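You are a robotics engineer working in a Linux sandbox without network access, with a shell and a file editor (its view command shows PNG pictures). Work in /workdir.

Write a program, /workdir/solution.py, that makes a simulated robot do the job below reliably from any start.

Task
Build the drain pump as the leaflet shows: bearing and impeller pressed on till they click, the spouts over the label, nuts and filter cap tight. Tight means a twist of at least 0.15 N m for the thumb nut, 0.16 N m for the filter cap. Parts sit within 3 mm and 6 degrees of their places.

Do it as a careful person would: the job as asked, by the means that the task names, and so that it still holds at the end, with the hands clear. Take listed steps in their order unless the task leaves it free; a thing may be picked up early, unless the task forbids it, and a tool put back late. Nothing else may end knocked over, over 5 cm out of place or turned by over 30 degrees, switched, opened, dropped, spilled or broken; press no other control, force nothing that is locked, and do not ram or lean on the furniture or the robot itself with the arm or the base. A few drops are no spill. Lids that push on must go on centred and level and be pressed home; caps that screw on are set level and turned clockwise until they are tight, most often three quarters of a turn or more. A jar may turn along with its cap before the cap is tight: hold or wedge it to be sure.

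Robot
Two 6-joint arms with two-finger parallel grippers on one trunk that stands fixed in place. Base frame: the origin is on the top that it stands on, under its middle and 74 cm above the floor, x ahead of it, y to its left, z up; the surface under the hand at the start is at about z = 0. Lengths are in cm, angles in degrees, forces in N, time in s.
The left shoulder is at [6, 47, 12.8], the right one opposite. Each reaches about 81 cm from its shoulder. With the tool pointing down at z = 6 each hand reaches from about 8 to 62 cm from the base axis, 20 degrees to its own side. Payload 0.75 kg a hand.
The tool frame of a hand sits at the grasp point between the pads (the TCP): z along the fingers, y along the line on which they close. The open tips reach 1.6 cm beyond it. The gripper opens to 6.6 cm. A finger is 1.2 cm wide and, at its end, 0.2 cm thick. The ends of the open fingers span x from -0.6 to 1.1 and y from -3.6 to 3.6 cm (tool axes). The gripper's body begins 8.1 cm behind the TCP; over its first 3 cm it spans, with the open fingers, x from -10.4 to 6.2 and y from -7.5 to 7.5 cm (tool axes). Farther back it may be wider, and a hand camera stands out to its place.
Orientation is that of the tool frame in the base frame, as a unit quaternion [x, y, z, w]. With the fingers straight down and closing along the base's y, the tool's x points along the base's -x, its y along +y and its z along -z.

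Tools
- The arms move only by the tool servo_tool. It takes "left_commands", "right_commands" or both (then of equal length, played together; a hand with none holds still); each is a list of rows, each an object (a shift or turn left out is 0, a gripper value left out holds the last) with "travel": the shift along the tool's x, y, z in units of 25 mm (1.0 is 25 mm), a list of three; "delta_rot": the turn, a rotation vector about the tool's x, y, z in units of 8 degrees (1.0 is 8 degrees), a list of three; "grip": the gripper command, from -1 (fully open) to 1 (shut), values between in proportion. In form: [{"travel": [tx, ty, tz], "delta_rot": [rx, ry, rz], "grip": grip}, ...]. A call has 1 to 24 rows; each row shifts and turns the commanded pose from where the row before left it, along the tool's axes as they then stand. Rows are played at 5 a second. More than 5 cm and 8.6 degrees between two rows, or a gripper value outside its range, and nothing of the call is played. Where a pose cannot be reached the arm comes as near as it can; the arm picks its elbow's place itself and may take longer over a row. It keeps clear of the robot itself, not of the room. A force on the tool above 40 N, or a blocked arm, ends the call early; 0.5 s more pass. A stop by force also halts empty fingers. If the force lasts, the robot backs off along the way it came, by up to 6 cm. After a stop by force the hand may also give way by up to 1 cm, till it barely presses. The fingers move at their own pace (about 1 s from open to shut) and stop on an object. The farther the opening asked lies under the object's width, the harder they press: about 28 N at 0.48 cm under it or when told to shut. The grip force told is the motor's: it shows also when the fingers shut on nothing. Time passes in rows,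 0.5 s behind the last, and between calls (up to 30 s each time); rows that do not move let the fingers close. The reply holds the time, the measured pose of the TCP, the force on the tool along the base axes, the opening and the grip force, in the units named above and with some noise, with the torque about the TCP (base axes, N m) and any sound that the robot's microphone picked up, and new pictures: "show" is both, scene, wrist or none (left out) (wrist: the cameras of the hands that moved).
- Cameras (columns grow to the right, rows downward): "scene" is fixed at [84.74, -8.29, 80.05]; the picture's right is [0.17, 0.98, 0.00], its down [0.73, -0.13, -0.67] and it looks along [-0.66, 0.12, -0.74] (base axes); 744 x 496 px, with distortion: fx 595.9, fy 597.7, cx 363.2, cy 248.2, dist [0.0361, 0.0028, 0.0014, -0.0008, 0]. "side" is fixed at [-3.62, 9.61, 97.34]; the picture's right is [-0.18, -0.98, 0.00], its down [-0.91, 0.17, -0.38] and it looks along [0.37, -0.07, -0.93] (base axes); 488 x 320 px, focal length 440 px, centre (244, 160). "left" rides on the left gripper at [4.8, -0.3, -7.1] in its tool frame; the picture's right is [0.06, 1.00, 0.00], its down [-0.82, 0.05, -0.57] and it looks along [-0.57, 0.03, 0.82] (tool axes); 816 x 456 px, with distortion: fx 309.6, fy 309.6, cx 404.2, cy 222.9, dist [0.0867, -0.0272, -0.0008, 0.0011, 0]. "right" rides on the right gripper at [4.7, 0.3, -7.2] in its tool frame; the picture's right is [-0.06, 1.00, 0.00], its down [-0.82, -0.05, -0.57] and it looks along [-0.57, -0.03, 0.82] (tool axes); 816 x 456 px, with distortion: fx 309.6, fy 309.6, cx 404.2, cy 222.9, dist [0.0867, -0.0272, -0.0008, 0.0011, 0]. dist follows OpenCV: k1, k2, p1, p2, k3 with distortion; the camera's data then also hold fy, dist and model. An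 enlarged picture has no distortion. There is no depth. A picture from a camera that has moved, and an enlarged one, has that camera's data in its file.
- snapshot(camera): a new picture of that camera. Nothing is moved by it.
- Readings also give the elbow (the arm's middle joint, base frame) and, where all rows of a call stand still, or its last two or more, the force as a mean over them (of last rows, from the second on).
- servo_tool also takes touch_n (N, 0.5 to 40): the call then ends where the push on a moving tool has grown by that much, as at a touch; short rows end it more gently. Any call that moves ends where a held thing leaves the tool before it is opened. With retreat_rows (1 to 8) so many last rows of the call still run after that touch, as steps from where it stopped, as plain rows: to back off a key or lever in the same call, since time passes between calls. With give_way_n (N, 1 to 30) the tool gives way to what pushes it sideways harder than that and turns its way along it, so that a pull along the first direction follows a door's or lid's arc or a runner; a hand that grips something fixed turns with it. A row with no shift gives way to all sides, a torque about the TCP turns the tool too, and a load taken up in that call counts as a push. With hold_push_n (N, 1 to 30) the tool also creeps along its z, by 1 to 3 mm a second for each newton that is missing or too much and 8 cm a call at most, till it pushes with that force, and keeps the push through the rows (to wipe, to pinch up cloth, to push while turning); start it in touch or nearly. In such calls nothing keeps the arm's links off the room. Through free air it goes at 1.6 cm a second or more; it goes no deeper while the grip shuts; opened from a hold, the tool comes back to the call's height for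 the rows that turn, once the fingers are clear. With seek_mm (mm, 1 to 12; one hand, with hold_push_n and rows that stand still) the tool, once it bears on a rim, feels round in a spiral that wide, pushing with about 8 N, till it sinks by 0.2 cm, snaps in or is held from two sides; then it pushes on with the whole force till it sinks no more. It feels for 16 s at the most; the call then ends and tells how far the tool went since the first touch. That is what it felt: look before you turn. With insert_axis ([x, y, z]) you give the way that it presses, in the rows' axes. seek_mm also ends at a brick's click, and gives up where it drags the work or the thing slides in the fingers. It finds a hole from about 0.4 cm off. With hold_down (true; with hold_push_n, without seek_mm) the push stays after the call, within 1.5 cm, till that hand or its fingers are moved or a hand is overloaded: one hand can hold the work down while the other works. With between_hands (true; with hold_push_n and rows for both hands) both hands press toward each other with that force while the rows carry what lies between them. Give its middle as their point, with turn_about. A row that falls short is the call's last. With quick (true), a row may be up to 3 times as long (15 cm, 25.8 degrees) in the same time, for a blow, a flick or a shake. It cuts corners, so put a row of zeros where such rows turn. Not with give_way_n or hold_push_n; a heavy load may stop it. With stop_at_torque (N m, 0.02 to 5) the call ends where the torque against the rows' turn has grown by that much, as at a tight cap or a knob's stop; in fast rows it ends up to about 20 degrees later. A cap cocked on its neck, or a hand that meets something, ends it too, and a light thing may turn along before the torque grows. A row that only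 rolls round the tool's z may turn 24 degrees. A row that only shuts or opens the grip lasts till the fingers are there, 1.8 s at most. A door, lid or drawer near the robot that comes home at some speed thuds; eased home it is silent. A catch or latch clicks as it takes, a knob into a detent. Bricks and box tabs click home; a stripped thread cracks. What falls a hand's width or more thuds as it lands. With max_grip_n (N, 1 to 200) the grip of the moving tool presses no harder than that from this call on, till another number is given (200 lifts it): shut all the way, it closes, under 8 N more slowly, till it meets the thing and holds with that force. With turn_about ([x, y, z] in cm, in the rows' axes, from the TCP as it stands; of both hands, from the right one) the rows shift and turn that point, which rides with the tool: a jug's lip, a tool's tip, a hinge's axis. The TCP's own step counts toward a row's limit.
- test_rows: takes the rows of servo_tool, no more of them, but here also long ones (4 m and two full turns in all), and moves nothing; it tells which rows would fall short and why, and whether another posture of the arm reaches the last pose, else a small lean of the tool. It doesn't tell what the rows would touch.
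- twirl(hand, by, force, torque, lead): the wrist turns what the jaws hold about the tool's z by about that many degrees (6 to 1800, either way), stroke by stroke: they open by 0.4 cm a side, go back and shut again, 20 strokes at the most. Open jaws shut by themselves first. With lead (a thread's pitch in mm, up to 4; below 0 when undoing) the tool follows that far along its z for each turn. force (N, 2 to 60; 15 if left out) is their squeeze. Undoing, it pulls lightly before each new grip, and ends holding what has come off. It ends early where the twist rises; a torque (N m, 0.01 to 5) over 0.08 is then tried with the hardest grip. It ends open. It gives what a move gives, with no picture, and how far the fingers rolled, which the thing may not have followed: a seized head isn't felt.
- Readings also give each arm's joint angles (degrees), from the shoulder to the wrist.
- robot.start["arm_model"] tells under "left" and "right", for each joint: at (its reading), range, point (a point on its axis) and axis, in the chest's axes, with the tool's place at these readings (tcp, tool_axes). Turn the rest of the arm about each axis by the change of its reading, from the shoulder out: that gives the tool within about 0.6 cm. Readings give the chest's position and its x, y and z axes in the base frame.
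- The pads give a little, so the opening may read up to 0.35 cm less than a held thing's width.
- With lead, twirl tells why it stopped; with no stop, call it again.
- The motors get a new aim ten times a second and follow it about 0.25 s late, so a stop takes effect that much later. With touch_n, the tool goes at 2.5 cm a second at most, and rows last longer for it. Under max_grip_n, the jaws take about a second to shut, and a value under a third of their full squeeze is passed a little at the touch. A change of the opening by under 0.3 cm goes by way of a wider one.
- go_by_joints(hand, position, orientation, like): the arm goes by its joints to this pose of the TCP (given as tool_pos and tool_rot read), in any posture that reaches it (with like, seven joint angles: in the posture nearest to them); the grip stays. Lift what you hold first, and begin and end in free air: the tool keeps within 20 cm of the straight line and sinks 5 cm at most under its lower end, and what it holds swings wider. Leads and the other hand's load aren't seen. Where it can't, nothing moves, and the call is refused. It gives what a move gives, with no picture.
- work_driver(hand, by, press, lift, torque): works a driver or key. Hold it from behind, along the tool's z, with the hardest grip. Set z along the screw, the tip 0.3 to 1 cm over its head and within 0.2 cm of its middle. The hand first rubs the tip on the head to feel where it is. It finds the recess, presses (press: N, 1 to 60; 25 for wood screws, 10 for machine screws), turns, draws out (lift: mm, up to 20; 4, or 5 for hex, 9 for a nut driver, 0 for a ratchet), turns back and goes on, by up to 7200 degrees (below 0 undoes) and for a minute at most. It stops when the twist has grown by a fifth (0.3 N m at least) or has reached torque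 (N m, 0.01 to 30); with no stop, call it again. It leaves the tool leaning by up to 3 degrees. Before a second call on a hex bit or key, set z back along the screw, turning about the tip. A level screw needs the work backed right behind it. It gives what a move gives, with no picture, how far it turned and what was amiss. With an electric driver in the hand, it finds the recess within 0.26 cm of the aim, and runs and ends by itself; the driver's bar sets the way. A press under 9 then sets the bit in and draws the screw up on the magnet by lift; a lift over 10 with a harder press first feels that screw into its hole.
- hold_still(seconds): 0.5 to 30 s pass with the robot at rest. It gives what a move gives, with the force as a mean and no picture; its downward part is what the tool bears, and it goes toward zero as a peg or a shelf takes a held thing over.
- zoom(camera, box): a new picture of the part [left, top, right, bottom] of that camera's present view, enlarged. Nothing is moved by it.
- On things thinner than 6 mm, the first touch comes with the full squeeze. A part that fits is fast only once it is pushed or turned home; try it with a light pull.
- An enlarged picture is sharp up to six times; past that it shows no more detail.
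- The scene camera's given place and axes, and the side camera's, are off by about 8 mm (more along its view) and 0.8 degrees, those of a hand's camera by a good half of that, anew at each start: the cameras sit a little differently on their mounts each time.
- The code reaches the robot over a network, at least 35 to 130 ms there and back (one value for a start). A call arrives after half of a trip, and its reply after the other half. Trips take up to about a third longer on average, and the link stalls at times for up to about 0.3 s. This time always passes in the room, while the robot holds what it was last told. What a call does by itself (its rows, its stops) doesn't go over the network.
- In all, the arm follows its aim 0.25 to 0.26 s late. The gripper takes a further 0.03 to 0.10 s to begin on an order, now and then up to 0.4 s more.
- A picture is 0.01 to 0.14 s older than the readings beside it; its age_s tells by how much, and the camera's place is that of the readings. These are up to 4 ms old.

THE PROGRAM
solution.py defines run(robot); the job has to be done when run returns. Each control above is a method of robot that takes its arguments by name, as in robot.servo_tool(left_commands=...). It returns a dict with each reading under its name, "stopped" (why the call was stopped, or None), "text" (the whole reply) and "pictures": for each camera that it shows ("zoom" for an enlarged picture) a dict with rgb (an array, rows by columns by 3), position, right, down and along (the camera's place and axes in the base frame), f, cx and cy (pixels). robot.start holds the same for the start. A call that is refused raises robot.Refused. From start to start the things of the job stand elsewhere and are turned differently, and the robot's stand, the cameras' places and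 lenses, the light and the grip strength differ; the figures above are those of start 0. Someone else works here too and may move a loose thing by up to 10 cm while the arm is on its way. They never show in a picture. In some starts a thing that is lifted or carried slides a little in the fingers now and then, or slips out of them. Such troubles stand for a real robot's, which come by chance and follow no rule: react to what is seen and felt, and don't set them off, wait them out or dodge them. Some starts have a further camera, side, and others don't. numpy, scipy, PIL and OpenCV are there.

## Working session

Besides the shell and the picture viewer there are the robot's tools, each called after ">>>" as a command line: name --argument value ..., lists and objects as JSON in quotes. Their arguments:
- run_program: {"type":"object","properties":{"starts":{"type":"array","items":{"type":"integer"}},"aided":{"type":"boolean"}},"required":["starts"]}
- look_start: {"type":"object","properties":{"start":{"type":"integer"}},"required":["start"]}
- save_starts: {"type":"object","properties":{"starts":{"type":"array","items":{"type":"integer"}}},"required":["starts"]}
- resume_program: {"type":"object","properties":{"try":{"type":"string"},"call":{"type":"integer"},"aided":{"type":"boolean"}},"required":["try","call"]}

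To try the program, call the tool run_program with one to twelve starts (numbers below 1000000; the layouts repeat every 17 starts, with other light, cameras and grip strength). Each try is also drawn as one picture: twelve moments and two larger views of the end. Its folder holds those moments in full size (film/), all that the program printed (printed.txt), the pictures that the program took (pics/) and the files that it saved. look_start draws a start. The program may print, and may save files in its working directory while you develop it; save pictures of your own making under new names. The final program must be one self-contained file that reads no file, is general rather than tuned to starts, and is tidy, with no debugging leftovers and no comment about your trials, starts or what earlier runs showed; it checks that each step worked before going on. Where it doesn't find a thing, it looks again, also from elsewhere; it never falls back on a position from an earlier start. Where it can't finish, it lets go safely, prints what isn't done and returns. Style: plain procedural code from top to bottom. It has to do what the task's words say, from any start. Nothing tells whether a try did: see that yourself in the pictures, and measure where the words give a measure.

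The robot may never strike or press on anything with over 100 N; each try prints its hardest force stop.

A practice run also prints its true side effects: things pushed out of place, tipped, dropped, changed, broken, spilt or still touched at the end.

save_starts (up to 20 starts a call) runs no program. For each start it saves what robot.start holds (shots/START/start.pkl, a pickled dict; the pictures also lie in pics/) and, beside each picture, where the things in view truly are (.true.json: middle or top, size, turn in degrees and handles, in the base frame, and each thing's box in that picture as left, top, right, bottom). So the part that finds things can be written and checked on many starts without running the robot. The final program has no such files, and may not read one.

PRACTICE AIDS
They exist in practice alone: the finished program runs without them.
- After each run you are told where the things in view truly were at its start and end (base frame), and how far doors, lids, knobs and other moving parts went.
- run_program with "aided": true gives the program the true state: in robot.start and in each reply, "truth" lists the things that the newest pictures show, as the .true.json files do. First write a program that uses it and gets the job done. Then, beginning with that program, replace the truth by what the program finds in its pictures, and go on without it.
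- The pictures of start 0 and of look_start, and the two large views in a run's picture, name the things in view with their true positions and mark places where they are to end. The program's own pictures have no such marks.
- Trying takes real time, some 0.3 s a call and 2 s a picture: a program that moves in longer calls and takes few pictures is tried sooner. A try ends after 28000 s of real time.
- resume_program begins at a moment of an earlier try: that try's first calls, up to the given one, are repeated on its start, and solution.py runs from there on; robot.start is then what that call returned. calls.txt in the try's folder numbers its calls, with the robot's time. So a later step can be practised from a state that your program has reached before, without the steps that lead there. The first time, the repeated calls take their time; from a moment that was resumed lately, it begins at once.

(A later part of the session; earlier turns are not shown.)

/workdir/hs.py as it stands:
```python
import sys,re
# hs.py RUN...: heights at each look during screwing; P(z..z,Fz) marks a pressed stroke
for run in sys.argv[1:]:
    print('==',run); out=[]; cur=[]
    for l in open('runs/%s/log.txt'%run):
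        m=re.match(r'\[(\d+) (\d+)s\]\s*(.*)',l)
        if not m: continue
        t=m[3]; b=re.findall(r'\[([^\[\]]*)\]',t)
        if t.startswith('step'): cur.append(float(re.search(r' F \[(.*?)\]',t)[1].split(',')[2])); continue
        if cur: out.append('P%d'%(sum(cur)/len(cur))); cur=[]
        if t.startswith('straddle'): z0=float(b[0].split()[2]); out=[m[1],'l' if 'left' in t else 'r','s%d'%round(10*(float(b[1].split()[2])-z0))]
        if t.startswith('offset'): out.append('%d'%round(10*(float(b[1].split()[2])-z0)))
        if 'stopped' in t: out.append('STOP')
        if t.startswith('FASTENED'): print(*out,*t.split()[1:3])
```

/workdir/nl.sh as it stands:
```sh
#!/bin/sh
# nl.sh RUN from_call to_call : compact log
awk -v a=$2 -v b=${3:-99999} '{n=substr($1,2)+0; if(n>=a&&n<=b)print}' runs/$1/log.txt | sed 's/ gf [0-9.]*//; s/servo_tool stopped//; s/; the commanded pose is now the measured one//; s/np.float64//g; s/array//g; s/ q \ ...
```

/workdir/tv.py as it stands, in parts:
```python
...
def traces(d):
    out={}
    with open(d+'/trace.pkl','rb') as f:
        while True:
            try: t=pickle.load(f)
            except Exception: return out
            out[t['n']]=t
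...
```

>>> run_program --starts '[34,36,37,39,41,42,44,45,47,48,49,50]'

```text
start 34: the program ran to its end; ended at 969 s after 549 calls; force stops 0; side effects: none; picture: runs/023_start34/film.png
truly, at the start (base frame, cm): pump motor middle [27.2, 5.6, 5.6], turned 97.0 degrees; magnet rotor middle [27.6, 18.1, 4.0], turned -60.0 degrees; seal ring middle [34.3, 19.2, 2.0], turned -89.0 degrees; pump housing middle [40.6, -14.3, 4.7], turned -84.0 degrees; fluff filter middle [16.7, 34.2, 3.5], turned 163.0 degrees; brass bearing middle [34.7, 26.0, 1.5], turned 25.0 degrees; impeller middle [41.0, 19.5, 1.7], turned 29.0 degrees; thumb nut middle [22.3, -32.2, 1.7], turned 97.0 degrees; thumb nut middle [37.9, -3.1, 1.7], turned 132.0 degrees; thumb nut middle [16.9, -24.1, 1.7], turned 46.0 degrees; filter cap middle [24.1, -7.9, 2.9], turned -147.0 degrees
truly, at the end (base frame, cm): pump motor middle [24.9, 1.8, 5.6], turned 108.0 degrees; magnet rotor middle [25.9, 2.2, 4.6], turned -111.0 degrees; seal ring middle [25.9, 2.2, 5.8], turned -146.0 degrees; pump housing middle [25.9, 2.3, 9.3], turned 108.0 degrees; fluff filter middle [25.9, 2.3, 11.5], turned 109.0 degrees; brass bearing middle [25.9, 2.2, 5.8], turned 14.0 degrees; impeller middle [25.9, 2.2, 7.2], turned -42.0 degrees; thumb nut middle [27.1, 7.7, 9.7], turned 71.0 degrees; thumb nut middle [30.1, -1.5, 9.7], turned 36.0 degrees; thumb nut middle [20.6, 0.4, 9.7], turned -20.0 degrees; filter cap middle [25.9, 2.3, 13.8], turned -161.0 degrees

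start 36: the program ran to its end; ended at 905 s after 551 calls; force stops 0; side effects: none; picture: runs/023_start36/film.png
truly, at the start (base frame, cm): pump motor middle [18.3, -0.6, 5.6], turned -109.0 degrees; magnet rotor middle [40.4, 17.0, 4.0], turned 112.0 degrees; seal ring middle [33.2, 16.1, 2.0], turned -90.0 degrees; pump housing middle [36.8, -22.9, 4.7], turned -90.0 degrees; fluff filter middle [43.6, 25.3, 3.5], turned 160.0 degrees; brass bearing middle [15.6, 18.5, 1.5], turned 149.0 degrees; impeller middle [35.6, 8.9, 1.7], turned 113.0 degrees; thumb nut middle [18.9, 13.8, 1.7], turned -91.0 degrees; thumb nut middle [41.0, -3.4, 1.7], turned -147.0 degrees; thumb nut middle [35.1, -35.3, 1.7], turned -126.0 degrees; filter cap middle [16.6, -26.4, 2.9], turned -179.0 degrees; drain pump kit board middle [41.5, -2.5, 0.9], turned -90.0 degrees; leaflet middle [58.6, -2.6, 14.2], turned -90.0 degrees
truly, at the end (base frame, cm): pump motor middle [25.8, -1.3, 5.6], turned -107.0 degrees; magnet rotor middle [24.8, -0.9, 4.6], turned 86.0 degrees; seal ring middle [24.8, -0.9, 5.8], turned -118.0 degrees; pump housing middle [24.7, -0.9, 9.3], turned -107.0 degrees; fluff filter middle [52.6, 28.1, 3.5], turned 163.0 degrees; brass bearing middle [24.8, -1.0, 5.8], turned 109.0 degrees; impeller middle [24.8, -0.9, 7.2], turned 57.0 degrees; thumb nut middle [20.7, -4.8, 9.7], turned 176.0 degrees; thumb nut middle [23.5, 4.5, 9.7], turned -131.0 degrees; thumb nut middle [30.1, -2.6, 9.7], turned -159.0 degrees; filter cap middle [16.6, -26.4, 2.9], turned -179.0 degrees
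Stopped because there is no way to take the filter. Not done: filter, cap.

start 37: the program ran to its end; ended at 1009 s after 607 calls; force stops 0; side effects: none; picture: runs/023_start37/film.png
truly, at the start (base frame, cm): pump motor middle [36.7, -6.2, 5.6], turned 154.0 degrees; magnet rotor middle [23.2, -10.2, 4.0], turned 135.0 degrees; seal ring middle [33.0, 13.7, 2.0], turned -92.0 degrees; pump housing middle [35.4, -25.4, 4.7], turned -92.0 degrees; fluff filter middle [22.7, 0.5, 3.5], turned 41.0 degrees; brass bearing middle [43.2, 15.2, 1.5], turned 152.0 degrees; impeller middle [40.2, 27.2, 1.7], turned -110.0 degrees; thumb nut middle [34.1, 6.6, 1.7], turned -89.0 degrees; thumb nut middle [14.9, -33.1, 1.7], turned -125.0 degrees; thumb nut middle [31.8, -37.1, 1.7], turned 100.0 degrees; filter cap middle [38.6, -36.7, 2.9], turned 7.0 degrees; drain pump kit board middle [40.8, -5.1, 0.9], turned -92.0 degrees; leaflet middle [57.8, -5.8, 14.2], turned -92.0 degrees
truly, at the end (base frame, cm): pump motor middle [22.2, 1.3, 5.6], turned 158.0 degrees; magnet rotor middle [22.6, 2.3, 4.6], turned 141.0 degrees; seal ring middle [22.6, 2.3, 5.8], turned -167.0 degrees; pump housing middle [22.7, 2.3, 9.3], turned 158.0 degrees; fluff filter middle [22.7, 2.3, 11.5], turned 112.0 degrees; brass bearing middle [22.7, 2.3, 5.8], turned 129.0 degrees; impeller middle [22.6, 2.3, 7.2], turned -126.0 degrees; thumb nut middle [19.2, 6.7, 9.7], turned -168.0 degrees; thumb nut middle [28.2, 3.1, 9.7], turned 157.0 degrees; thumb nut middle [20.6, -2.9, 9.7], turned 131.0 degrees; filter cap middle [22.7, 2.3, 13.8], turned 55.0 degrees; drain pump kit board middle [40.8, -5.1, 0.9], turned -92.0 degrees

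start 39: the program ran to its end; ended at 1711 s after 823 calls; force stops 0; side effects: none; picture: runs/023_start39/film.png
truly, at the start (base frame, cm): pump motor middle [38.8, 1.5, 5.6], turned -176.0 degrees; magnet rotor middle [27.4, 6.0, 4.0], turned -38.0 degrees; seal ring middle [34.2, 20.3, 2.0], turned -92.0 degrees; pump housing middle [17.9, -10.2, 4.7], turned -101.0 degrees; fluff filter middle [28.5, 12.6, 3.5], turned 121.0 degrees; brass bearing middle [14.6, 4.5, 1.2], turned -94.0 degrees; impeller middle [25.8, 27.7, 1.7], turned -107.0 degrees; thumb nut middle [17.1, 9.8, 1.7], turned -151.0 degrees; thumb nut middle [15.4, -25.1, 1.7], turned -130.0 degrees; thumb nut middle [31.1, -18.2, 1.7], turned -150.0 degrees; filter cap middle [42.6, -14.3, 2.9], turned -60.0 degrees; drain pump kit board middle [42.1, 1.6, 0.9], turned -92.0 degrees; leaflet middle [59.2, 1.0, 14.2], turned -92.0 degrees
truly, at the end (base frame, cm): pump motor middle [26.2, -3.8, 5.6], turned 165.0 degrees; magnet rotor middle [26.5, -2.7, 4.6], turned -38.0 degrees; seal ring middle [26.4, -2.7, 5.8], turned -99.0 degrees; pump housing middle [26.4, -2.6, 9.3], turned 165.0 degrees; fluff filter middle [26.3, -2.8, 11.5], turned 120.0 degrees; brass bearing middle [26.4, -2.7, 5.8], turned 19.0 degrees; impeller middle [26.5, -2.7, 7.2], turned -105.0 degrees; thumb nut middle [31.9, -1.3, 9.7], turned 131.0 degrees; thumb nut middle [22.5, 1.3, 9.7], turned -96.0 degrees; thumb nut middle [25.0, -8.1, 9.7], turned -145.0 degrees; filter cap middle [26.4, -2.7, 13.8], turned 23.0 degrees
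Stopped because the motor is nowhere to be seen. Not done: cap.

start 41: the program ran to its end; ended at 1080 s after 656 calls; force stops 0; side effects: none; picture: runs/023_start41/film.png
truly, at the start (base frame, cm): pump motor middle [23.8, -3.5, 5.6], turned -166.0 degrees; magnet rotor middle [24.9, -22.1, 4.0], turned -50.0 degrees; seal ring middle [34.0, 14.8, 2.0], turned -91.0 degrees; pump housing middle [37.5, -24.3, 4.7], turned -91.0 degrees; fluff filter middle [29.3, 30.8, 3.5], turned 5.0 degrees; brass bearing middle [25.8, 23.4, 1.5], turned 54.0 degrees; impeller middle [18.1, 24.1, 1.7], turned 129.0 degrees; thumb nut middle [26.8, -42.6, 1.7], turned -94.0 degrees; thumb nut middle [40.6, 3.8, 1.7], turned -9.0 degrees; thumb nut middle [36.2, -15.0, 1.7], turned -113.0 degrees; filter cap middle [18.1, -35.8, 2.9], turned 109.0 degrees; drain pump kit board middle [42.3, -3.8, 0.9], turned -91.0 degrees; leaflet middle [59.4, -4.0, 14.2], turned -91.0 degrees
truly, at the end (base frame, cm): pump motor middle [26.8, 1.3, 5.6], turned -93.0 degrees; magnet rotor middle [25.7, 1.4, 4.6], turned -57.0 degrees; seal ring middle [25.7, 1.3, 5.8], turned -114.0 degrees; pump housing middle [25.7, 1.4, 9.3], turned -93.0 degrees; fluff filter middle [25.7, 1.5, 11.5], turned -91.0 degrees; brass bearing middle [25.7, 1.4, 5.8], turned -2.0 degrees; impeller middle [25.7, 1.4, 7.2], turned 147.0 degrees; thumb nut middle [31.3, 1.1, 9.7], turned -99.0 degrees; thumb nut middle [23.2, 6.3, 9.7], turned -49.0 degrees; thumb nut middle [22.7, -3.3, 9.7], turned -116.0 degrees; filter cap middle [25.8, 1.4, 13.8], turned 139.0 degrees

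start 42: the program ran to its end; ended at 965 s after 574 calls; force stops 2, the hardest at 40 N; side effects: none; picture: runs/023_start42/film.png
truly, at the start (base frame, cm): pump motor middle [21.8, -10.8, 5.6], turned 180.0 degrees; magnet rotor middle [30.4, 3.3, 4.0], turned -1.0 degrees; seal ring middle [32.1, 11.1, 2.0], turned -87.0 degrees; pump housing middle [31.6, -37.2, 4.7], turned 18.0 degrees; fluff filter middle [34.6, 26.9, 3.5], turned -150.0 degrees; brass bearing middle [26.2, 24.3, 1.5], turned -114.0 degrees; impeller middle [43.7, 1.6, 1.7], turned -86.0 degrees; thumb nut middle [43.6, -34.3, 1.7], turned 56.0 degrees; thumb nut middle [19.7, -23.1, 1.7], turned -69.0 degrees; thumb nut middle [14.8, -32.6, 1.0], turned 137.0 degrees; filter cap middle [40.3, -13.8, 2.9], turned -110.0 degrees; drain pump kit board middle [41.5, -7.0, 0.9], turned -87.0 degrees; leaflet middle [58.6, -6.1, 14.2], turned -87.0 degrees
truly, at the end (base frame, cm): pump motor middle [23.4, -2.6, 5.6], turned 145.0 degrees; magnet rotor middle [24.1, -1.7, 4.6], turned -2.0 degrees; seal ring middle [24.0, -1.7, 5.8], turned -102.0 degrees; pump housing middle [24.1, -1.6, 9.3], turned 145.0 degrees; fluff filter middle [24.1, -1.6, 11.5], turned 100.0 degrees; brass bearing middle [24.1, -1.7, 5.8], turned -104.0 degrees; impeller middle [24.1, -1.7, 7.2], turned -32.0 degrees; thumb nut middle [21.7, 3.3, 9.7], turned 65.0 degrees; thumb nut middle [20.9, -6.3, 9.7], turned -85.0 degrees; thumb nut middle [29.6, -2.2, 9.7], turned 60.0 degrees; filter cap middle [24.1, -1.7, 13.8], turned -76.0 degrees; drain pump kit board middle [41.6, -7.0, 0.9], turned -87.0 degrees

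start 44: the program ran to its end; ended at 665 s after 411 calls; force stops 0; side effects: none; picture: runs/023_start44/film.png
truly, at the start (base frame, cm): pump motor middle [18.9, -22.5, 5.6], turned -43.0 degrees; magnet rotor middle [43.7, -4.1, 4.0], turned 3.0 degrees; seal ring middle [32.2, 14.1, 2.0], turned -90.0 degrees; pump housing middle [38.6, -18.8, 4.7], turned 90.0 degrees; fluff filter middle [37.9, 33.6, 3.5], turned -115.0 degrees; brass bearing middle [34.3, 25.0, 1.5], turned -30.0 degrees; impeller middle [24.1, 13.3, 1.7], turned -48.0 degrees; thumb nut middle [16.3, -2.5, 1.7], turned 94.0 degrees; thumb nut middle [23.6, -10.9, 1.7], turned 109.0 degrees; thumb nut middle [36.6, -30.3, 1.7], turned 130.0 degrees; filter cap middle [26.9, -39.8, 2.9], turned -125.0 degrees; drain pump kit board middle [40.6, -4.5, 0.9], turned -90.0 degrees; leaflet middle [57.6, -4.6, 14.2], turned -90.0 degrees
truly, at the end (base frame, cm): pump motor middle [24.6, 1.4, 5.6], turned -74.0 degrees; magnet rotor middle [23.5, 1.1, 4.6], turned 9.0 degrees; seal ring middle [23.5, 1.1, 5.8], turned -77.0 degrees; pump housing middle [23.5, 1.1, 9.3], turned -74.0 degrees; fluff filter middle [37.9, 33.6, 3.5], turned -115.0 degrees; brass bearing middle [23.5, 1.1, 5.8], turned -5.0 degrees; impeller middle [23.5, 1.1, 7.2], turned -30.0 degrees; thumb nut middle [16.3, -2.5, 1.7], turned 94.0 degrees; thumb nut middle [28.9, 2.6, 9.7], turned 174.0 degrees; thumb nut middle [22.2, -4.3, 9.7], turned 139.0 degrees; filter cap middle [26.9, -39.8, 2.9], turned -125.0 degrees
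Stopped because there is no way to take the nut. Not done: nut, filter, cap.

start 45: the program ran to its end; ended at 1420 s after 665 calls; force stops 4, the hardest at 51 N; side effects: none; picture: runs/023_start45/film.png
truly, at the start (base frame, cm): pump motor middle [30.2, 5.3, 5.6], turned -17.0 degrees; magnet rotor middle [16.1, 24.9, 4.0], turned 22.0 degrees; seal ring middle [33.5, 19.9, 2.0], turned -90.0 degrees; pump housing middle [35.2, -38.0, 4.7], turned -86.0 degrees; fluff filter middle [43.3, 19.5, 3.5], turned -10.0 degrees; brass bearing middle [16.7, -0.4, 1.5], turned 28.0 degrees; impeller middle [36.4, 39.2, 1.7], turned 167.0 degrees; thumb nut middle [34.1, -6.8, 1.7], turned 9.0 degrees; thumb nut middle [42.1, -27.4, 1.7], turned 175.0 degrees; thumb nut middle [39.8, -8.6, 1.7], turned -60.0 degrees; filter cap middle [16.1, -25.8, 2.9], turned 115.0 degrees; drain pump kit board middle [41.9, 1.3, 0.9], turned -90.0 degrees; leaflet middle [59.0, 1.2, 14.2], turned -90.0 degrees
truly, at the end (base frame, cm): pump motor middle [44.4, -15.3, 5.6], turned -35.0 degrees; magnet rotor middle [43.7, -16.2, 4.6], turned -65.0 degrees; seal ring middle [43.8, -16.3, 5.8], turned -170.0 degrees; pump housing middle [43.8, -15.5, 9.6], turned -70.0 degrees; fluff filter middle [43.3, 19.5, 3.5], turned -10.0 degrees; brass bearing middle [43.8, -16.2, 5.8], turned 21.0 degrees; impeller middle [43.7, -16.2, 7.2], turned 64.0 degrees; thumb nut middle [34.6, -25.4, 1.7], turned -177.0 degrees; thumb nut middle [42.2, -29.9, 1.7], turned 171.0 degrees; thumb nut middle [42.3, -27.8, 1.7], turned -124.0 degrees; filter cap middle [16.1, -25.8, 2.9], turned 115.0 degrees
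Stopped because the motor is nowhere to be seen. Not done: nut, nut, nut, filter, cap.

start 47: the program ran to its end; ended at 1043 s after 613 calls; force stops 0; side effects: none; picture: runs/023_start47/film.png
truly, at the start (base frame, cm): pump motor middle [36.8, 1.4, 5.6], turned 150.0 degrees; magnet rotor middle [31.9, -10.1, 4.0], turned 60.0 degrees; seal ring middle [34.1, 15.0, 2.0], turned -92.0 degrees; pump housing middle [41.0, -25.2, 4.7], turned 1.0 degrees; fluff filter middle [11.6, 4.6, 1.9], turned -96.0 degrees; brass bearing middle [17.2, 22.7, 1.5], turned 26.0 degrees; impeller middle [15.8, 10.9, 1.7], turned 75.0 degrees; thumb nut middle [25.0, -1.2, 1.7], turned 147.0 degrees; thumb nut middle [22.6, -9.4, 1.7], turned -170.0 degrees; thumb nut middle [16.4, -18.8, 1.7], turned 8.0 degrees; filter cap middle [25.4, -35.7, 2.9], turned -28.0 degrees; drain pump kit board middle [42.0, -3.7, 0.9], turned -92.0 degrees; leaflet middle [59.1, -4.3, 14.2], turned -92.0 degrees
truly, at the end (base frame, cm): pump motor middle [24.9, 2.0, 5.6], turned 164.0 degrees; magnet rotor middle [25.2, 3.0, 4.6], turned 75.0 degrees; seal ring middle [25.2, 3.0, 5.8], turned -155.0 degrees; pump housing middle [25.2, 3.1, 9.3], turned 164.0 degrees; fluff filter middle [25.1, 3.0, 11.5], turned -61.0 degrees; brass bearing middle [25.2, 3.0, 5.8], turned -4.0 degrees; impeller middle [25.2, 3.0, 7.2], turned 74.0 degrees; thumb nut middle [30.6, 4.4, 9.7], turned 176.0 degrees; thumb nut middle [23.7, -2.3, 9.7], turned 127.0 degrees; thumb nut middle [21.3, 7.0, 9.7], turned 29.0 degrees; filter cap middle [25.2, 3.1, 13.8], turned 36.0 degrees

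start 48: the program ran to its end; ended at 990 s after 611 calls; force stops 0; side effects: none; picture: runs/023_start48/film.png
truly, at the start (base frame, cm): pump motor middle [16.1, 1.0, 5.6], turned 78.0 degrees; magnet rotor middle [24.5, 24.2, 4.0], turned 96.0 degrees; seal ring middle [34.9, 17.3, 2.0], turned -90.0 degrees; pump housing middle [14.8, -21.6, 4.5], turned 168.0 degrees; fluff filter middle [14.7, 15.7, 3.0], turned -121.0 degrees; brass bearing middle [44.3, 6.2, 1.5], turned 35.0 degrees; impeller middle [45.3, 30.0, 1.7], turned -99.0 degrees; thumb nut middle [45.7, 11.3, 1.7], turned 27.0 degrees; thumb nut middle [38.1, -12.2, 1.7], turned -68.0 degrees; thumb nut middle [36.8, -33.9, 1.7], turned 6.0 degrees; filter cap middle [30.6, 0.9, 2.9], turned 136.0 degrees; drain pump kit board middle [43.4, -1.2, 0.9], turned -90.0 degrees; leaflet middle [60.5, -1.3, 14.2], turned -90.0 degrees
truly, at the end (base frame, cm): pump motor middle [24.8, 4.3, 5.6], turned 26.0 degrees; magnet rotor middle [25.3, 3.3, 4.6], turned 43.0 degrees; seal ring middle [25.3, 3.2, 5.8], turned -169.0 degrees; pump housing middle [25.3, 3.2, 9.3], turned 26.0 degrees; fluff filter middle [25.4, 3.3, 11.5], turned -78.0 degrees; brass bearing middle [25.3, 3.3, 5.8], turned 41.0 degrees; impeller middle [25.3, 3.3, 7.2], turned -139.0 degrees; thumb nut middle [22.8, 8.3, 9.7], turned 25.0 degrees; thumb nut middle [30.9, 2.9, 9.7], turned -118.0 degrees; thumb nut middle [22.2, -1.4, 9.7], turned 13.0 degrees; filter cap middle [25.3, 3.3, 13.8], turned 140.0 degrees

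start 49: the program ran to its end; ended at 1053 s after 631 calls; force stops 0; side effects: none; picture: runs/023_start49/film.png
truly, at the start (base frame, cm): pump motor middle [32.0, -4.0, 5.6], turned -121.0 degrees; magnet rotor middle [29.8, 11.0, 4.0], turned 16.0 degrees; seal ring middle [34.3, 16.9, 2.0], turned -90.0 degrees; pump housing middle [38.5, -22.1, 4.7], turned -90.0 degrees; fluff filter middle [23.5, 23.0, 3.5], turned 163.0 degrees; brass bearing middle [17.1, 4.7, 1.5], turned -63.0 degrees; impeller middle [20.4, -6.2, 1.7], turned -97.0 degrees; thumb nut middle [18.6, 12.4, 1.7], turned 46.0 degrees; thumb nut middle [17.8, -13.9, 1.7], turned 8.0 degrees; thumb nut middle [17.0, -27.6, 1.7], turned 117.0 degrees; filter cap middle [36.4, -36.5, 2.9], turned 51.0 degrees; drain pump kit board middle [42.9, -1.6, 0.9], turned -90.0 degrees; leaflet middle [60.0, -1.5, 14.2], turned -90.0 degrees
truly, at the end (base frame, cm): pump motor middle [26.8, -2.2, 5.6], turned -116.0 degrees; magnet rotor middle [25.8, -1.7, 4.6], turned 3.0 degrees; seal ring middle [25.8, -1.7, 5.8], turned -128.0 degrees; pump housing middle [25.8, -1.6, 9.3], turned -116.0 degrees; fluff filter middle [25.8, -1.7, 11.5], turned 110.0 degrees; brass bearing middle [25.8, -1.7, 5.8], turned -145.0 degrees; impeller middle [25.8, -1.7, 7.2], turned -73.0 degrees; thumb nut middle [21.2, -4.8, 9.7], turned 10.0 degrees; thumb nut middle [30.9, -4.1, 9.7], turned -42.0 degrees; thumb nut middle [25.4, 3.9, 9.7], turned 102.0 degrees; filter cap middle [25.8, -1.7, 13.8], turned 101.0 degrees

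start 50: the program ran to its end; ended at 926 s after 510 calls; force stops 0; side effects: none; picture: runs/023_start50/film.png
truly, at the start (base frame, cm): pump motor middle [17.2, 2.1, 5.7], turned -90.0 degrees; magnet rotor middle [42.7, 1.3, 4.0], turned -82.0 degrees; seal ring middle [35.3, 17.6, 2.0], turned -90.0 degrees; pump housing middle [43.2, -29.0, 4.7], turned 174.0 degrees; fluff filter middle [35.8, 2.4, 3.5], turned 152.0 degrees; brass bearing middle [28.8, -6.7, 1.5], turned 37.0 degrees; impeller middle [43.6, 13.1, 1.7], turned -175.0 degrees; thumb nut middle [29.7, -35.6, 1.7], turned -153.0 degrees; thumb nut middle [37.8, -9.7, 1.7], turned -35.0 degrees; thumb nut middle [26.7, -11.7, 1.7], turned -46.0 degrees; filter cap middle [18.5, -29.7, 2.9], turned 133.0 degrees; drain pump kit board middle [43.8, -0.9, 0.9], turned -90.0 degrees; leaflet middle [60.9, -0.9, 14.2], turned -90.0 degrees
truly, at the end (base frame, cm): pump motor middle [23.8, 3.6, 5.6], turned 13.0 degrees; magnet rotor middle [24.0, 2.6, 4.6], turned -119.0 degrees; seal ring middle [24.1, 2.6, 5.8], turned -128.0 degrees; pump housing middle [24.1, 2.6, 9.3], turned 13.0 degrees; fluff filter middle [24.1, 2.6, 11.5], turned 118.0 degrees; brass bearing middle [24.0, 2.6, 5.8], turned -81.0 degrees; impeller middle [24.0, 2.6, 7.2], turned 133.0 degrees; thumb nut middle [22.7, 8.0, 9.7], turned -128.0 degrees; thumb nut middle [19.9, -1.3, 9.7], turned -46.0 degrees; thumb nut middle [29.4, 1.0, 9.7], turned -19.0 degrees; filter cap middle [24.1, 2.6, 13.8], turned 129.0 degrees
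```

```bash
cd /workdir; grep -n "CHECKPOINT\|stopped\|RELOC\|MISS\|MISFIT\|FASTEN" runs/023_start45/log.txt | cut -c1-200 | head -40; grep "stopped" runs/023_start42/log.txt | cut -c1-250
```

```text
122:[117 166s] CHECKPOINT motor real 347 cpu 79
124:[117 166s] RELOCATE bearing right 0.56 lean 0.00 tool tilt 0.28 to 0
138:[134 190s] RELOCATE motor left 0.51 lean 0.00 tool tilt 0.04 to 0
151:[154 219s] CHECKPOINT rotor real 434 cpu 84
164:[173 246s] MISFIT rotor felt True seen (array([-0.05,  0.09,  0.24]), np.float64(0.7))
165:[173 246s] CHECKPOINT bearing real 469 cpu 85
184:[197 277s] MISFIT bearing felt True seen (array([ 0.,  0., -0.]), np.float64(0.2))
185:[197 277s] CHECKPOINT impeller real 511 cpu 87
199:[218 310s] MISFIT impeller felt True seen (array([ 0.  ,  0.06, -0.02]), np.float64(0.3))
200:[218 310s] CHECKPOINT ring real 546 cpu 89
211:[234 340s]    ! servo_tool stopped in row 3 (left hand): it sank and bears again, or is held from two sides; the commanded pose is now the measured one ['the left tool went since the first touch: 
216:[239 344s] MISFIT ring felt True seen (array([0.05, 0.07, 0.01]), np.float64(0.3))
217:[239 344s] CHECKPOINT housing real 585 cpu 90
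232:[260 392s] MISFIT housing felt True seen (array([-0.06, -0.01, -0.07]), np.float64(0.1))
233:[260 392s] CHECKPOINT nut real 657 cpu 92
240:[265 399s]    ! servo_tool stopped in row 5 (right hand): the force on the tool passed its limit at 41 N (the readings are from after the stop); the commanded pose is now the measured one []
247:[271 404s]    ! servo_tool stopped in row 3 (right hand): the force on the tool passed its limit at 51 N (the readings are from after the stop); the commanded pose is now the measured one []
248:[272 406s]    ! servo_tool stopped in row 6 (right hand): the force on the tool passed its limit at 45 N (the readings are from after the stop); the commanded pose is now the measured one []
250:[272 406s]    MISSED right [ 42.27 -22.18   9.56] axis [-4.7  -7.08] gap 4.90 gf 22.00 F [0.6, 1.4, 0.3] T [0.18, -0.06, -0.08] q [32.7 13.7 95.1  3.8 63.5  4.2]
257:[279 414s]    ! servo_tool stopped in row 8 (right hand): the force on the tool passed its limit at 43 N (the readings are from after the stop); the commanded pose is now the measured one []
315:[320 462s]    MISSED right [ 39.19 -25.9    2.84] axis [-1.31 -1.03] gap 3.71 gf 0.10 F [-7.0, -7.1, 21.9] T [1.92, -0.89, 0.47] q [ 32.1  14.9 107.    0.2  56.4  30. ]
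[126 142s]    ! servo_tool stopped in row 3 (left hand): the force on the tool passed its limit at 40 N (the readings are from after the stop); the commanded pose is now the measured one []
[127 143s]    ! servo_tool stopped in row 4 (left hand): the force on the tool passed its limit at 40 N (the readings are from after the stop); the commanded pose is now the measured one []
[303 437s]    ! servo_tool stopped in row 3 (right hand): it sank and bears again, or is held from two sides; the commanded pose is now the measured one ['the right tool went since the first touch: [-0.06, -0.28, -0.5]']
[416 652s]    ! servo_tool stopped in row 3 (right hand): it sank and bears again, or is held from two sides; the commanded pose is now the measured one ['the right tool went since the first touch: [-0.03, -0.13, -0.71]']
[516 857s]    ! servo_tool stopped in row 3 (left hand): it sank and bears again, or is held from two sides; the commanded pose is now the measured one ['the left tool went since the first touch: [-0.02, 0.31, -4.27]']
```

```bash
cd /workdir && python hs.py $(cd runs; ls -d 023_*) | cut -c1-200
```

```text
== 023_start34
218 l s3 2 P9 1 1 0 0 0 0 1 1 1 1 1 1 1 P9 1 P11 1 P12 1 P9 nut True
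300 r s-1 -3 P5 2 6 4 1 1 0 0 2 1 1 1 1 1 P9 1 P7 2 P11 0 P8 nut True
386 r s0 0 P9 0 2 1 1 2 1 1 1 0 0 0 1 1 P9 1 P8 1 P10 1 P7 nut True
452 r s6 2 P8 -1 P12 nut True
520 l s-1 -1 P6 0 3 1 2 3 3 P6 cap True
== 023_start36
317 l s0 0 P9 1 1 2 2 1 1 1 1 2 1 1 1 1 P11 2 P10 1 P10 1 P8 nut True
398 r s0 -1 P11 2 2 2 1 1 2 1 1 0 0 1 1 1 P12 1 P11 1 P9 1 P10 nut True
483 r s1 0 P8 1 1 1 1 1 1 1 1 1 1 1 0 0 P9 0 P10 0 P9 nut True
== 023_start37
259 r s3 1 P9 -1 -1 -2 -1 -2 -1 -2 -1 -1 -1 -1 -1 0 P12 0 P11 0 P12 nut True
340 l s1 1 P8 0 1 1 1 1 2 1 1 1 1 1 1 1 P8 1 P10 0 P9 1 P8 nut True
428 l s1 1 P7 3 2 1 2 2 2 1 1 2 1 1 0 0 P8 1 P6 1 P10 1 P9 nut True
580 l s0 0 P5 3 2 2 1 0 0 P10 cap True
== 023_start39
252 r s2 0 P6 1 1 1 1 2 2 1 1 1 1 1 0 0 P10 1 P9 1 P8 0 P7 -2 P7 -3 P6 nut True
351 l s3 2 P5 0 1 1 2 1 1 1 1 0 0 -1 -1 0 P9 1 P9 0 P10 1 P9 nut True
437 r s0 1 P6 5 4 3 2 1 0 2 1 1 0 0 1 0 P6 1 P7 1 P11 1 P7 nut True
== 023_start41
257 r s2 1 P8 0 0 0 0 0 -1 -1 -1 0 0 -1 0 -1 P14 -1 P11 -1 P10 -1 P9 nut True
339 l s3 1 P7 0 1 1 1 1 1 1 1 2 1 1 1 1 P13 1 P11 1 P12 1 P10 nut True
469 r s2 0 P8 3 3 1 1 1 1 1 1 1 0 0 0 0 P11 0 P9 0 P12 0 P7 nut True
629 l s-4 -2 P5 1 2 3 2 0 0 P10 cap True
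== 023_start42
220 r s4 3 P10 0 -1 -1 -2 -2 -1 -1 -1 -1 0 0 0 -1 P11 0 P13 0 P11 0 P11 0 P13 nut True
313 l s1 0 P8 0 1 2 1 1 1 1 1 1 1 1 1 1 P10 1 P10 1 P10 0 P10 1 P7 nut True
426 r s-1 -1 P7 2 2 2 2 1 1 2 1 2 1 1 1 1 P7 1 P8 1 P9 nut True
488 r s1 0 P9 nut True
547 r s1 1 P5 1 1 2 2 0 1 P8 cap True
== 023_start44
265 r s2 2 P8 1 1 1 1 0 1 1 1 0 1 0 0 1 P10 0 P11 0 P12 1 P11 nut True
351 l s0 0 P4 2 3 2 2 2 1 0 0 1 0 1 1 1 P7 0 P9 3 P9 2 P9 nut True
== 023_start45
== 023_start47
231 l s0 0 P8 1 1 1 1 1 0 0 0 0 0 0 0 0 P9 0 P9 0 P9 0 P8 nut True
317 l s3 1 P11 0 -1 -2 -1 -1 -2 -2 -2 -3 -2 -2 -1 -2 P11 -2 P9 -2 P13 -1 P11 -3 P8 nut True
410 r s2 1 P8 1 2 1 2 1 1 1 2 1 1 2 1 1 P9 0 P10 -1 P9 -1 P9 nut True
538 l s1 1 P5 cap False
558 l s0 -2 P7 1 1 2 1 P8 2 P6 2 P6 1 P8 1 P7 1 P8 cap True
== 023_start48
293 r s3 1 P10 0 -1 -1 0 0 0 1 0 1 1 1 1 0 P11 1 P7 1 P8 1 P10 nut True
378 l s0 0 P10 0 1 1 1 1 1 1 1 1 1 1 1 1 P11 1 P11 1 P12 1 P11 nut True
463 l s-2 -1 P6 2 2 3 2 1 1 1 1 1 1 0 1 1 P10 1 P8 2 P6 0 P11 nut True
582 l s0 0 P6 2 2 1 1 1 1 P9 cap True
== 023_start49
250 l s-1 -1 P9 0 0 1 2 3 2 2 1 1 0 0 1 0 P10 0 P10 0 P8 1 P9 1 P6 nut True
356 r s-2 -1 P6 4 4 2 1 1 1 1 1 1 1 1 2 1 P8 0 P9 1 P11 0 P8 nut True
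451 r s0 -1 P8 2 1 1 2 2 1 1 1 1 1 1 1 1 P12 1 P11 1 P11 1 P10 nut True
591 r s-3 0 P4 3 2 2 3 2 STOP cap False
622 r s-3 -3 P5 cap True
== 023_start50
206 l s2 2 P10 0 0 1 1 0 0 0 0 0 0 0 0 0 P11 -1 P11 -1 P11 nut True
289 r s1 1 P7 0 1 1 1 0 0 1 0 0 0 0 1 1 P9 1 P10 1 P9 0 P10 nut True
371 l s-2 -2 P6 3 2 3 2 1 2 1 1 0 1 0 0 1 P9 1 P8 0 P9 nut True
474 l s0 -1 P4 2 2 1 2 0 2 P7 3 P6 cap True
```

```bash
cd /workdir && W=230 ./nl.sh 023_start45 239 282; W=230 ./nl.sh 023_start42 118 134
```

```text
[239 344s] #121 fitted ring s=0.82 n=173 [23.34 -0.27 5.5 ] tilt 0.2 d [ 0.03 0.08 0.01 0.22 -0.15 0. ]
[239 344s] MISFIT ring felt True seen (([0.05, 0.07, 0.01]), (0.3))
[239 344s] CHECKPOINT housing real 585 cpu 90
[239 344s] FIT housing right lean 0.00
[242 351s] #122 housing s=0.79 n=481 [ 35.77 -37.56 0.93] tilt 0.4 d [-0.01 -0.03 0.03 -0.27 -0.07 -0.1 ]
[244 354s] down [ 35.76 -37.53 6.91] right [ 35.74 -37.49 6.91] axis [-0.11 0.51] gap 6.59 F [0.8, -0.2, 3.3] T [0.02, 0.14, -0.05] q6 28.3
[245 356s] shut right [ 35.78 -37.53 6.89] axis [-0.21 0.63] gap 4.90 F [1.1, -0.5, 4.4] T [-0.12, 0.1, 0.03] q6 28.4
[248 362s] #123 held housing s=0.76 n=416 [23.8 -0.59 8.37] tilt 1.7 d [ 0.03 0.05 -0.01 0.18 -0.22 0.11]
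[249 362s] #124 motor s=0.81 n=147 [23.33 -0.18 0.81] tilt 0.1 d [ 0.02 0.18 -0.09 0.04 -0.07 -0.19]
[252 366s] trimmed [23.32 -0.2 7.09] right [23.36 -0.13 7.79] axis [-0.26 -0.36] gap 4.90 F [-0.6, 0.7, -4.0] T [-0.04, 0.03, 0.02] q6 -20.3
[253 368s] neared 0.47 right [23.48 -0.09 7.56] axis [-0.26 -0.2 ] gap 4.90 F [-3.2, -7.1, -2.2] T [0.02, 0.0, 0.09] q6 -20.3
[254 369s] entered -0.35 right [23.33 -0.23 6.75] axis [0.38 0.78] gap 4.90 F [-3.6, -9.5, 1.5] T [0.18, 0.1, 0.18] q6 -20.3
[255 388s] ! servo_tool None ['the right tool went since the first touch: [-0.05, -0.5, -0.18]']
[255 388s] sought -1.89 right [23.38 -0.48 5.2 ] axis [-0.03 0.06] gap 4.86 F [2.4, 5.2, 13.3] T [-0.22, 0.41, 0.27] q6 -19.8
[256 389s] pressed -0.24 right [23.39 -0.47 5.21] axis [-0.1 -0.02] gap 4.86 F [-1.6, -10.1, 16.0] T [0.21, 0.13, 0.32] q6 -19.7
[259 392s] #125 motor s=0.56 n=215 [23.44 -0.48 0.72] tilt 0.4 d [ 0.11 -0.28 -0.17 -0.31 0.19 -2.71]
[260 392s] #126 fitted housing s=0.82 n=405 [23.38 -0.52 5.37] tilt 0.0 d [-0.06 -0.02 -0.07 0.09 -0.06 -0.41]
[260 392s] MISFIT housing felt True seen (([-0.06, -0.01, -0.07]), (0.1))
[260 392s] CHECKPOINT nut real 657 cpu 92
[260 392s] FIT nut right lean 0.00
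[262 396s] #127 nut s=0.15 n=304 [40.6 -8.33 0.97] tilt 0.3 d [ 0.39 -0.13 0.06 -0.1 -0.23 4.72]
[263 396s] #128 rough nut s=0.65 n=300 [ 41.57 -10.12 1.04] tilt 0.2 d [ 1.35 -1.91 0.14 0.2 0.15 -0.01]
[264 396s] rivals 0.67
[264 396s] #129 nut s=0.67 n=302 [ 41.58 -10.12 1.02] tilt 0.1 d [ 1.36 -1.92 0.12 -0.06 0.03 0.01]
[264 396s] FIT nut right lean 0.00
[265 399s] ! in row 5 (right hand): the force on the tool passed its limit at 41 N (the readings are from after the stop) []
[266 399s] #130 nut s=0.11 n=303 [41.7 -9.49 0.97] tilt 1.0 d [ 0.08 0.63 0.06 0.92 0.45 -2.34]
[267 399s] #131 rough nut s=0.71 n=304 [ 42.15 -11.59 0.99] tilt 0.4 d [ 0.53 -1.46 0.09 0.1 -0.43 -0. ]
[268 399s] rivals 0.74
[268 399s] #132 nut s=0.74 n=303 [ 42.17 -11.61 0.94] tilt 0.8 d [ 0.55 -1.48 0.04 -0.54 -0.6 -0.18]
[268 399s] FIT nut right lean 0.00
[270 403s] #133 nut s=0.52 n=302 [ 42.77 -27.29 1.06] tilt 0.2 d [ 0.17 -0.42 0.14 -0.15 0.04 -0.58]
[271 404s] ! in row 3 (right hand): the force on the tool passed its limit at 51 N (the readings are from after the stop) []
[272 406s] ! in row 6 (right hand): the force on the tool passed its limit at 45 N (the readings are from after the stop) []
[272 406s] down [ 42.58 -26.93 1.58] right [ 42.27 -22.18 9.56] axis [-4.7 -7.08] gap 4.90 F [0.6, 1.4, 0.3] T [0.18, -0.06, -0.08] q6 4.2
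[272 406s] MISSED right [ 42.27 -22.18 9.56] axis [-4.7 -7.08] gap 4.90 F [0.6, 1.4, 0.3] T [0.18, -0.06, -0.08] q6 4.2
[275 411s] VISIT right [ 42.57 -26.92 1.8 ] [ 36.1 -29.25 17.81]
[276 411s] #134 nut s=0.08 n=290 [34.25 -6.74 0.51] tilt 0.1 d [-0.13 -0.31 -0.39 -0.01 -0.16 -4.21]
[277 411s] #135 rough nut s=0.63 n=300 [ 42.74 -27.33 1.02] tilt 0.2 d [ 0.16 -0.4 0.09 -0.23 0.04 0. ]
[278 411s] rivals 0.63 0.34
[278 411s] #136 nut s=0.63 n=300 [ 42.74 -27.32 1.01] tilt 0.2 d [ 0.17 -0.4 0.08 -0.11 0.16 -0.03]
[278 411s] FIT nut right lean 0.00
[279 414s] ! in row 8 (right hand): the force on the tool passed its limit at 43 N (the readings are from after the stop) []
[280 414s] #137 nut s=0.17 n=300 [ 41.56 -11.14 0.88] tilt 0.9 d [-0.57 0.48 -0.03 -0.84 -0.36 -1.23]
[281 414s] #138 rough nut s=0.21 n=305 [ 40.69 -13.59 0.82] tilt 0.4 d [-1.44 -1.98 -0.08 0.35 -0.13 0.06]
[282 414s] rivals 0.20
[282 414s] #139 nut s=0.20 n=305 [ 40.79 -13.58 0.83] tilt 0.5 d [-1.35 -1.97 -0.07 -0.27 -0.43 -0.27]
[282 414s] LOSE nut [ 42.14 -11.62 0.9 ]
[120 136s] #063 motor s=0.52 n=645 [21.95 -0.87 0.92] tilt 0.1 d [-0.01 0.06 0.02 0.09 -0.1 -0. ]
[121 136s] #064 fitted bearing s=0.76 n=296 [21.97 -0.87 5.18] tilt 0.3 d [-0.01 0. 0.03 -0.23 -0.23 -0. ]
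[121 136s] MISFIT bearing felt True seen (([0.01, 0.01, 0.03]), (0.3))
[121 136s] CHECKPOINT impeller real 254 cpu 30
[121 136s] FIT impeller left lean 0.00
[123 140s] #065 impeller s=0.15 n=410 [44.44 0.92 1.15] tilt 1.0 d [ 1.04 -1.14 0.25 -0.97 -0.19 -0.79]
[124 140s] #066 rough impeller s=0.70 n=416 [44.36 1.27 2.29] tilt 1.8 d [ 0.96 -0.79 1.39 -1.16 -1.36 -0.59]
[125 140s] rivals 0.76
[125 140s] #067 impeller s=0.76 n=409 [43.99 1.68 1.51] tilt 1.0 d [ 0.59 -0.38 0.61 -0.79 -0.64 -0.69]
[126 142s] ! in row 3 (left hand): the force on the tool passed its limit at 40 N (the readings are from after the stop) []
[127 143s] ! in row 4 (left hand): the force on the tool passed its limit at 40 N (the readings are from after the stop) []
[127 143s] down [44.2 1.57 1.53] left [43.39 2.53 2.89] axis [ 1.54 -1.66] gap 3.20 F [11.1, -12.4, -1.6] T [0.11, 0.0, 0.03] q6 8.7
[127 143s] MISSED left [43.39 2.53 2.89] axis [ 1.54 -1.66] gap 3.20 F [11.1, -12.4, -1.6] T [0.11, 0.0, 0.03] q6 8.7
[130 148s] VISIT left [44.2 1.57 1.62] [34.92 9.26 17.66]
[131 148s] #068 rough impeller s=0.77 n=417 [43.47 2.18 0.84] tilt 0.1 d [-0.73 0.61 -0.09 0.05 -0.04 0.56]
[132 148s] rivals 0.77 0.38
[132 148s] #069 impeller s=0.77 n=417 [43.46 2.18 0.85] tilt 0.0 d [-0.74 0.6 -0.07 0.02 -0.02 0.56]
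[132 148s] FIT impeller left lean 0.00
[134 153s] #070 impeller s=0.77 n=419 [43.44 2.07 0.92] tilt 0.3 d [ 0.01 -0.13 0.02 -0.17 -0.24 -0.4 ]
```

```bash
cd /workdir && grep "^\[127\|^\[13[5-9]" runs/023_start42/log.txt | cut -c1-260; sed -n 254,266p runs/023_start45/calls.txt; python - <<'E'
from tv import traces
import numpy as np
T=traces('runs/023_start45')
for n in range(123,134): print(n,T[n]['text'],T[n]['view']['tool'][:3,3].round(2),T[n]['gap'])
E
S=.55 python tv.py 023_start45 124 125 126 128 131 133
```

```text
[127 143s]    ! servo_tool stopped in row 4 (left hand): the force on the tool passed its limit at 40 N (the readings are from after the stop); the commanded pose is now the measured one []
[127 143s]    down [44.2   1.57  1.53] left [43.39  2.53  2.89] axis [ 1.54 -1.66] gap 3.20 gf 0.00 F [11.1, -12.4, -1.6] T [0.11, 0.0, 0.03] q [49.9 63.  20.6  0.1 98.6  8.7]
[127 143s]    MISSED left [43.39  2.53  2.89] axis [ 1.54 -1.66] gap 3.20 gf 0.00 F [11.1, -12.4, -1.6] T [0.11, 0.0, 0.03] q [49.9 63.  20.6  0.1 98.6  8.7]
[138 158s]    down [43.65  2.2   1.49] left [43.56  2.29  1.45] axis [-0.02 -0.4 ] gap 3.20 gf 0.00 F [-11.7, 15.4, -1.6] T [-0.1, -0.02, 0.1] q [ 50.4  57.8  33.6  -0.3  88.9 -81.1]
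[139 159s]    shut left [43.56  2.33  1.46] axis [-0.03 -0.66] gap 1.53 gf 29.80 F [-12.0, 14.1, -0.2] T [-0.1, 0.0, 0.06] q [ 50.4  58.   33.2  -0.4  89.3 -81.1]
254 369.1 s servo_tool
255 387.6 s servo_tool
256 388.8 s servo_tool
257 390.3 s servo_tool
258 391.9 s servo_tool
259 392.0 s zoom
260 392.5 s zoom
261 396.5 s servo_tool
262 396.6 s zoom
263 396.8 s zoom
264 397.1 s zoom
265 399.1 s servo_tool
266 399.2 s zoom
123 123 held housing s=0.76 n=416 [23.66 -0.13 15.94] 4.9
124 124 motor s=0.81 n=147 [23.66 -0.13 15.94] 4.9
125 125 motor s=0.56 n=215 [23.07 -0.23 14.05] 5.78
126 126 fitted housing s=0.82 n=405 [23.06 -0.23 14.09] 5.78
127 127 nut s=0.15 n=304 [38.07 -5.11 11.23] 4.94
128 128 rough nut s=0.65 n=300 [38.07 -5.11 11.23] 4.94
129 129 nut s=0.67 n=302 [38.07 -5.11 11.23] 4.94
130 130 nut s=0.11 n=303 [39.44 -6.61 11.2 ] 4.94
131 131 rough nut s=0.71 n=304 [39.43 -6.61 11.21] 4.94
132 132 nut s=0.74 n=303 [39.43 -6.61 11.21] 4.94
133 133 nut s=0.52 n=302 [ 42.14 -22.41  11.2 ] 4.93
```

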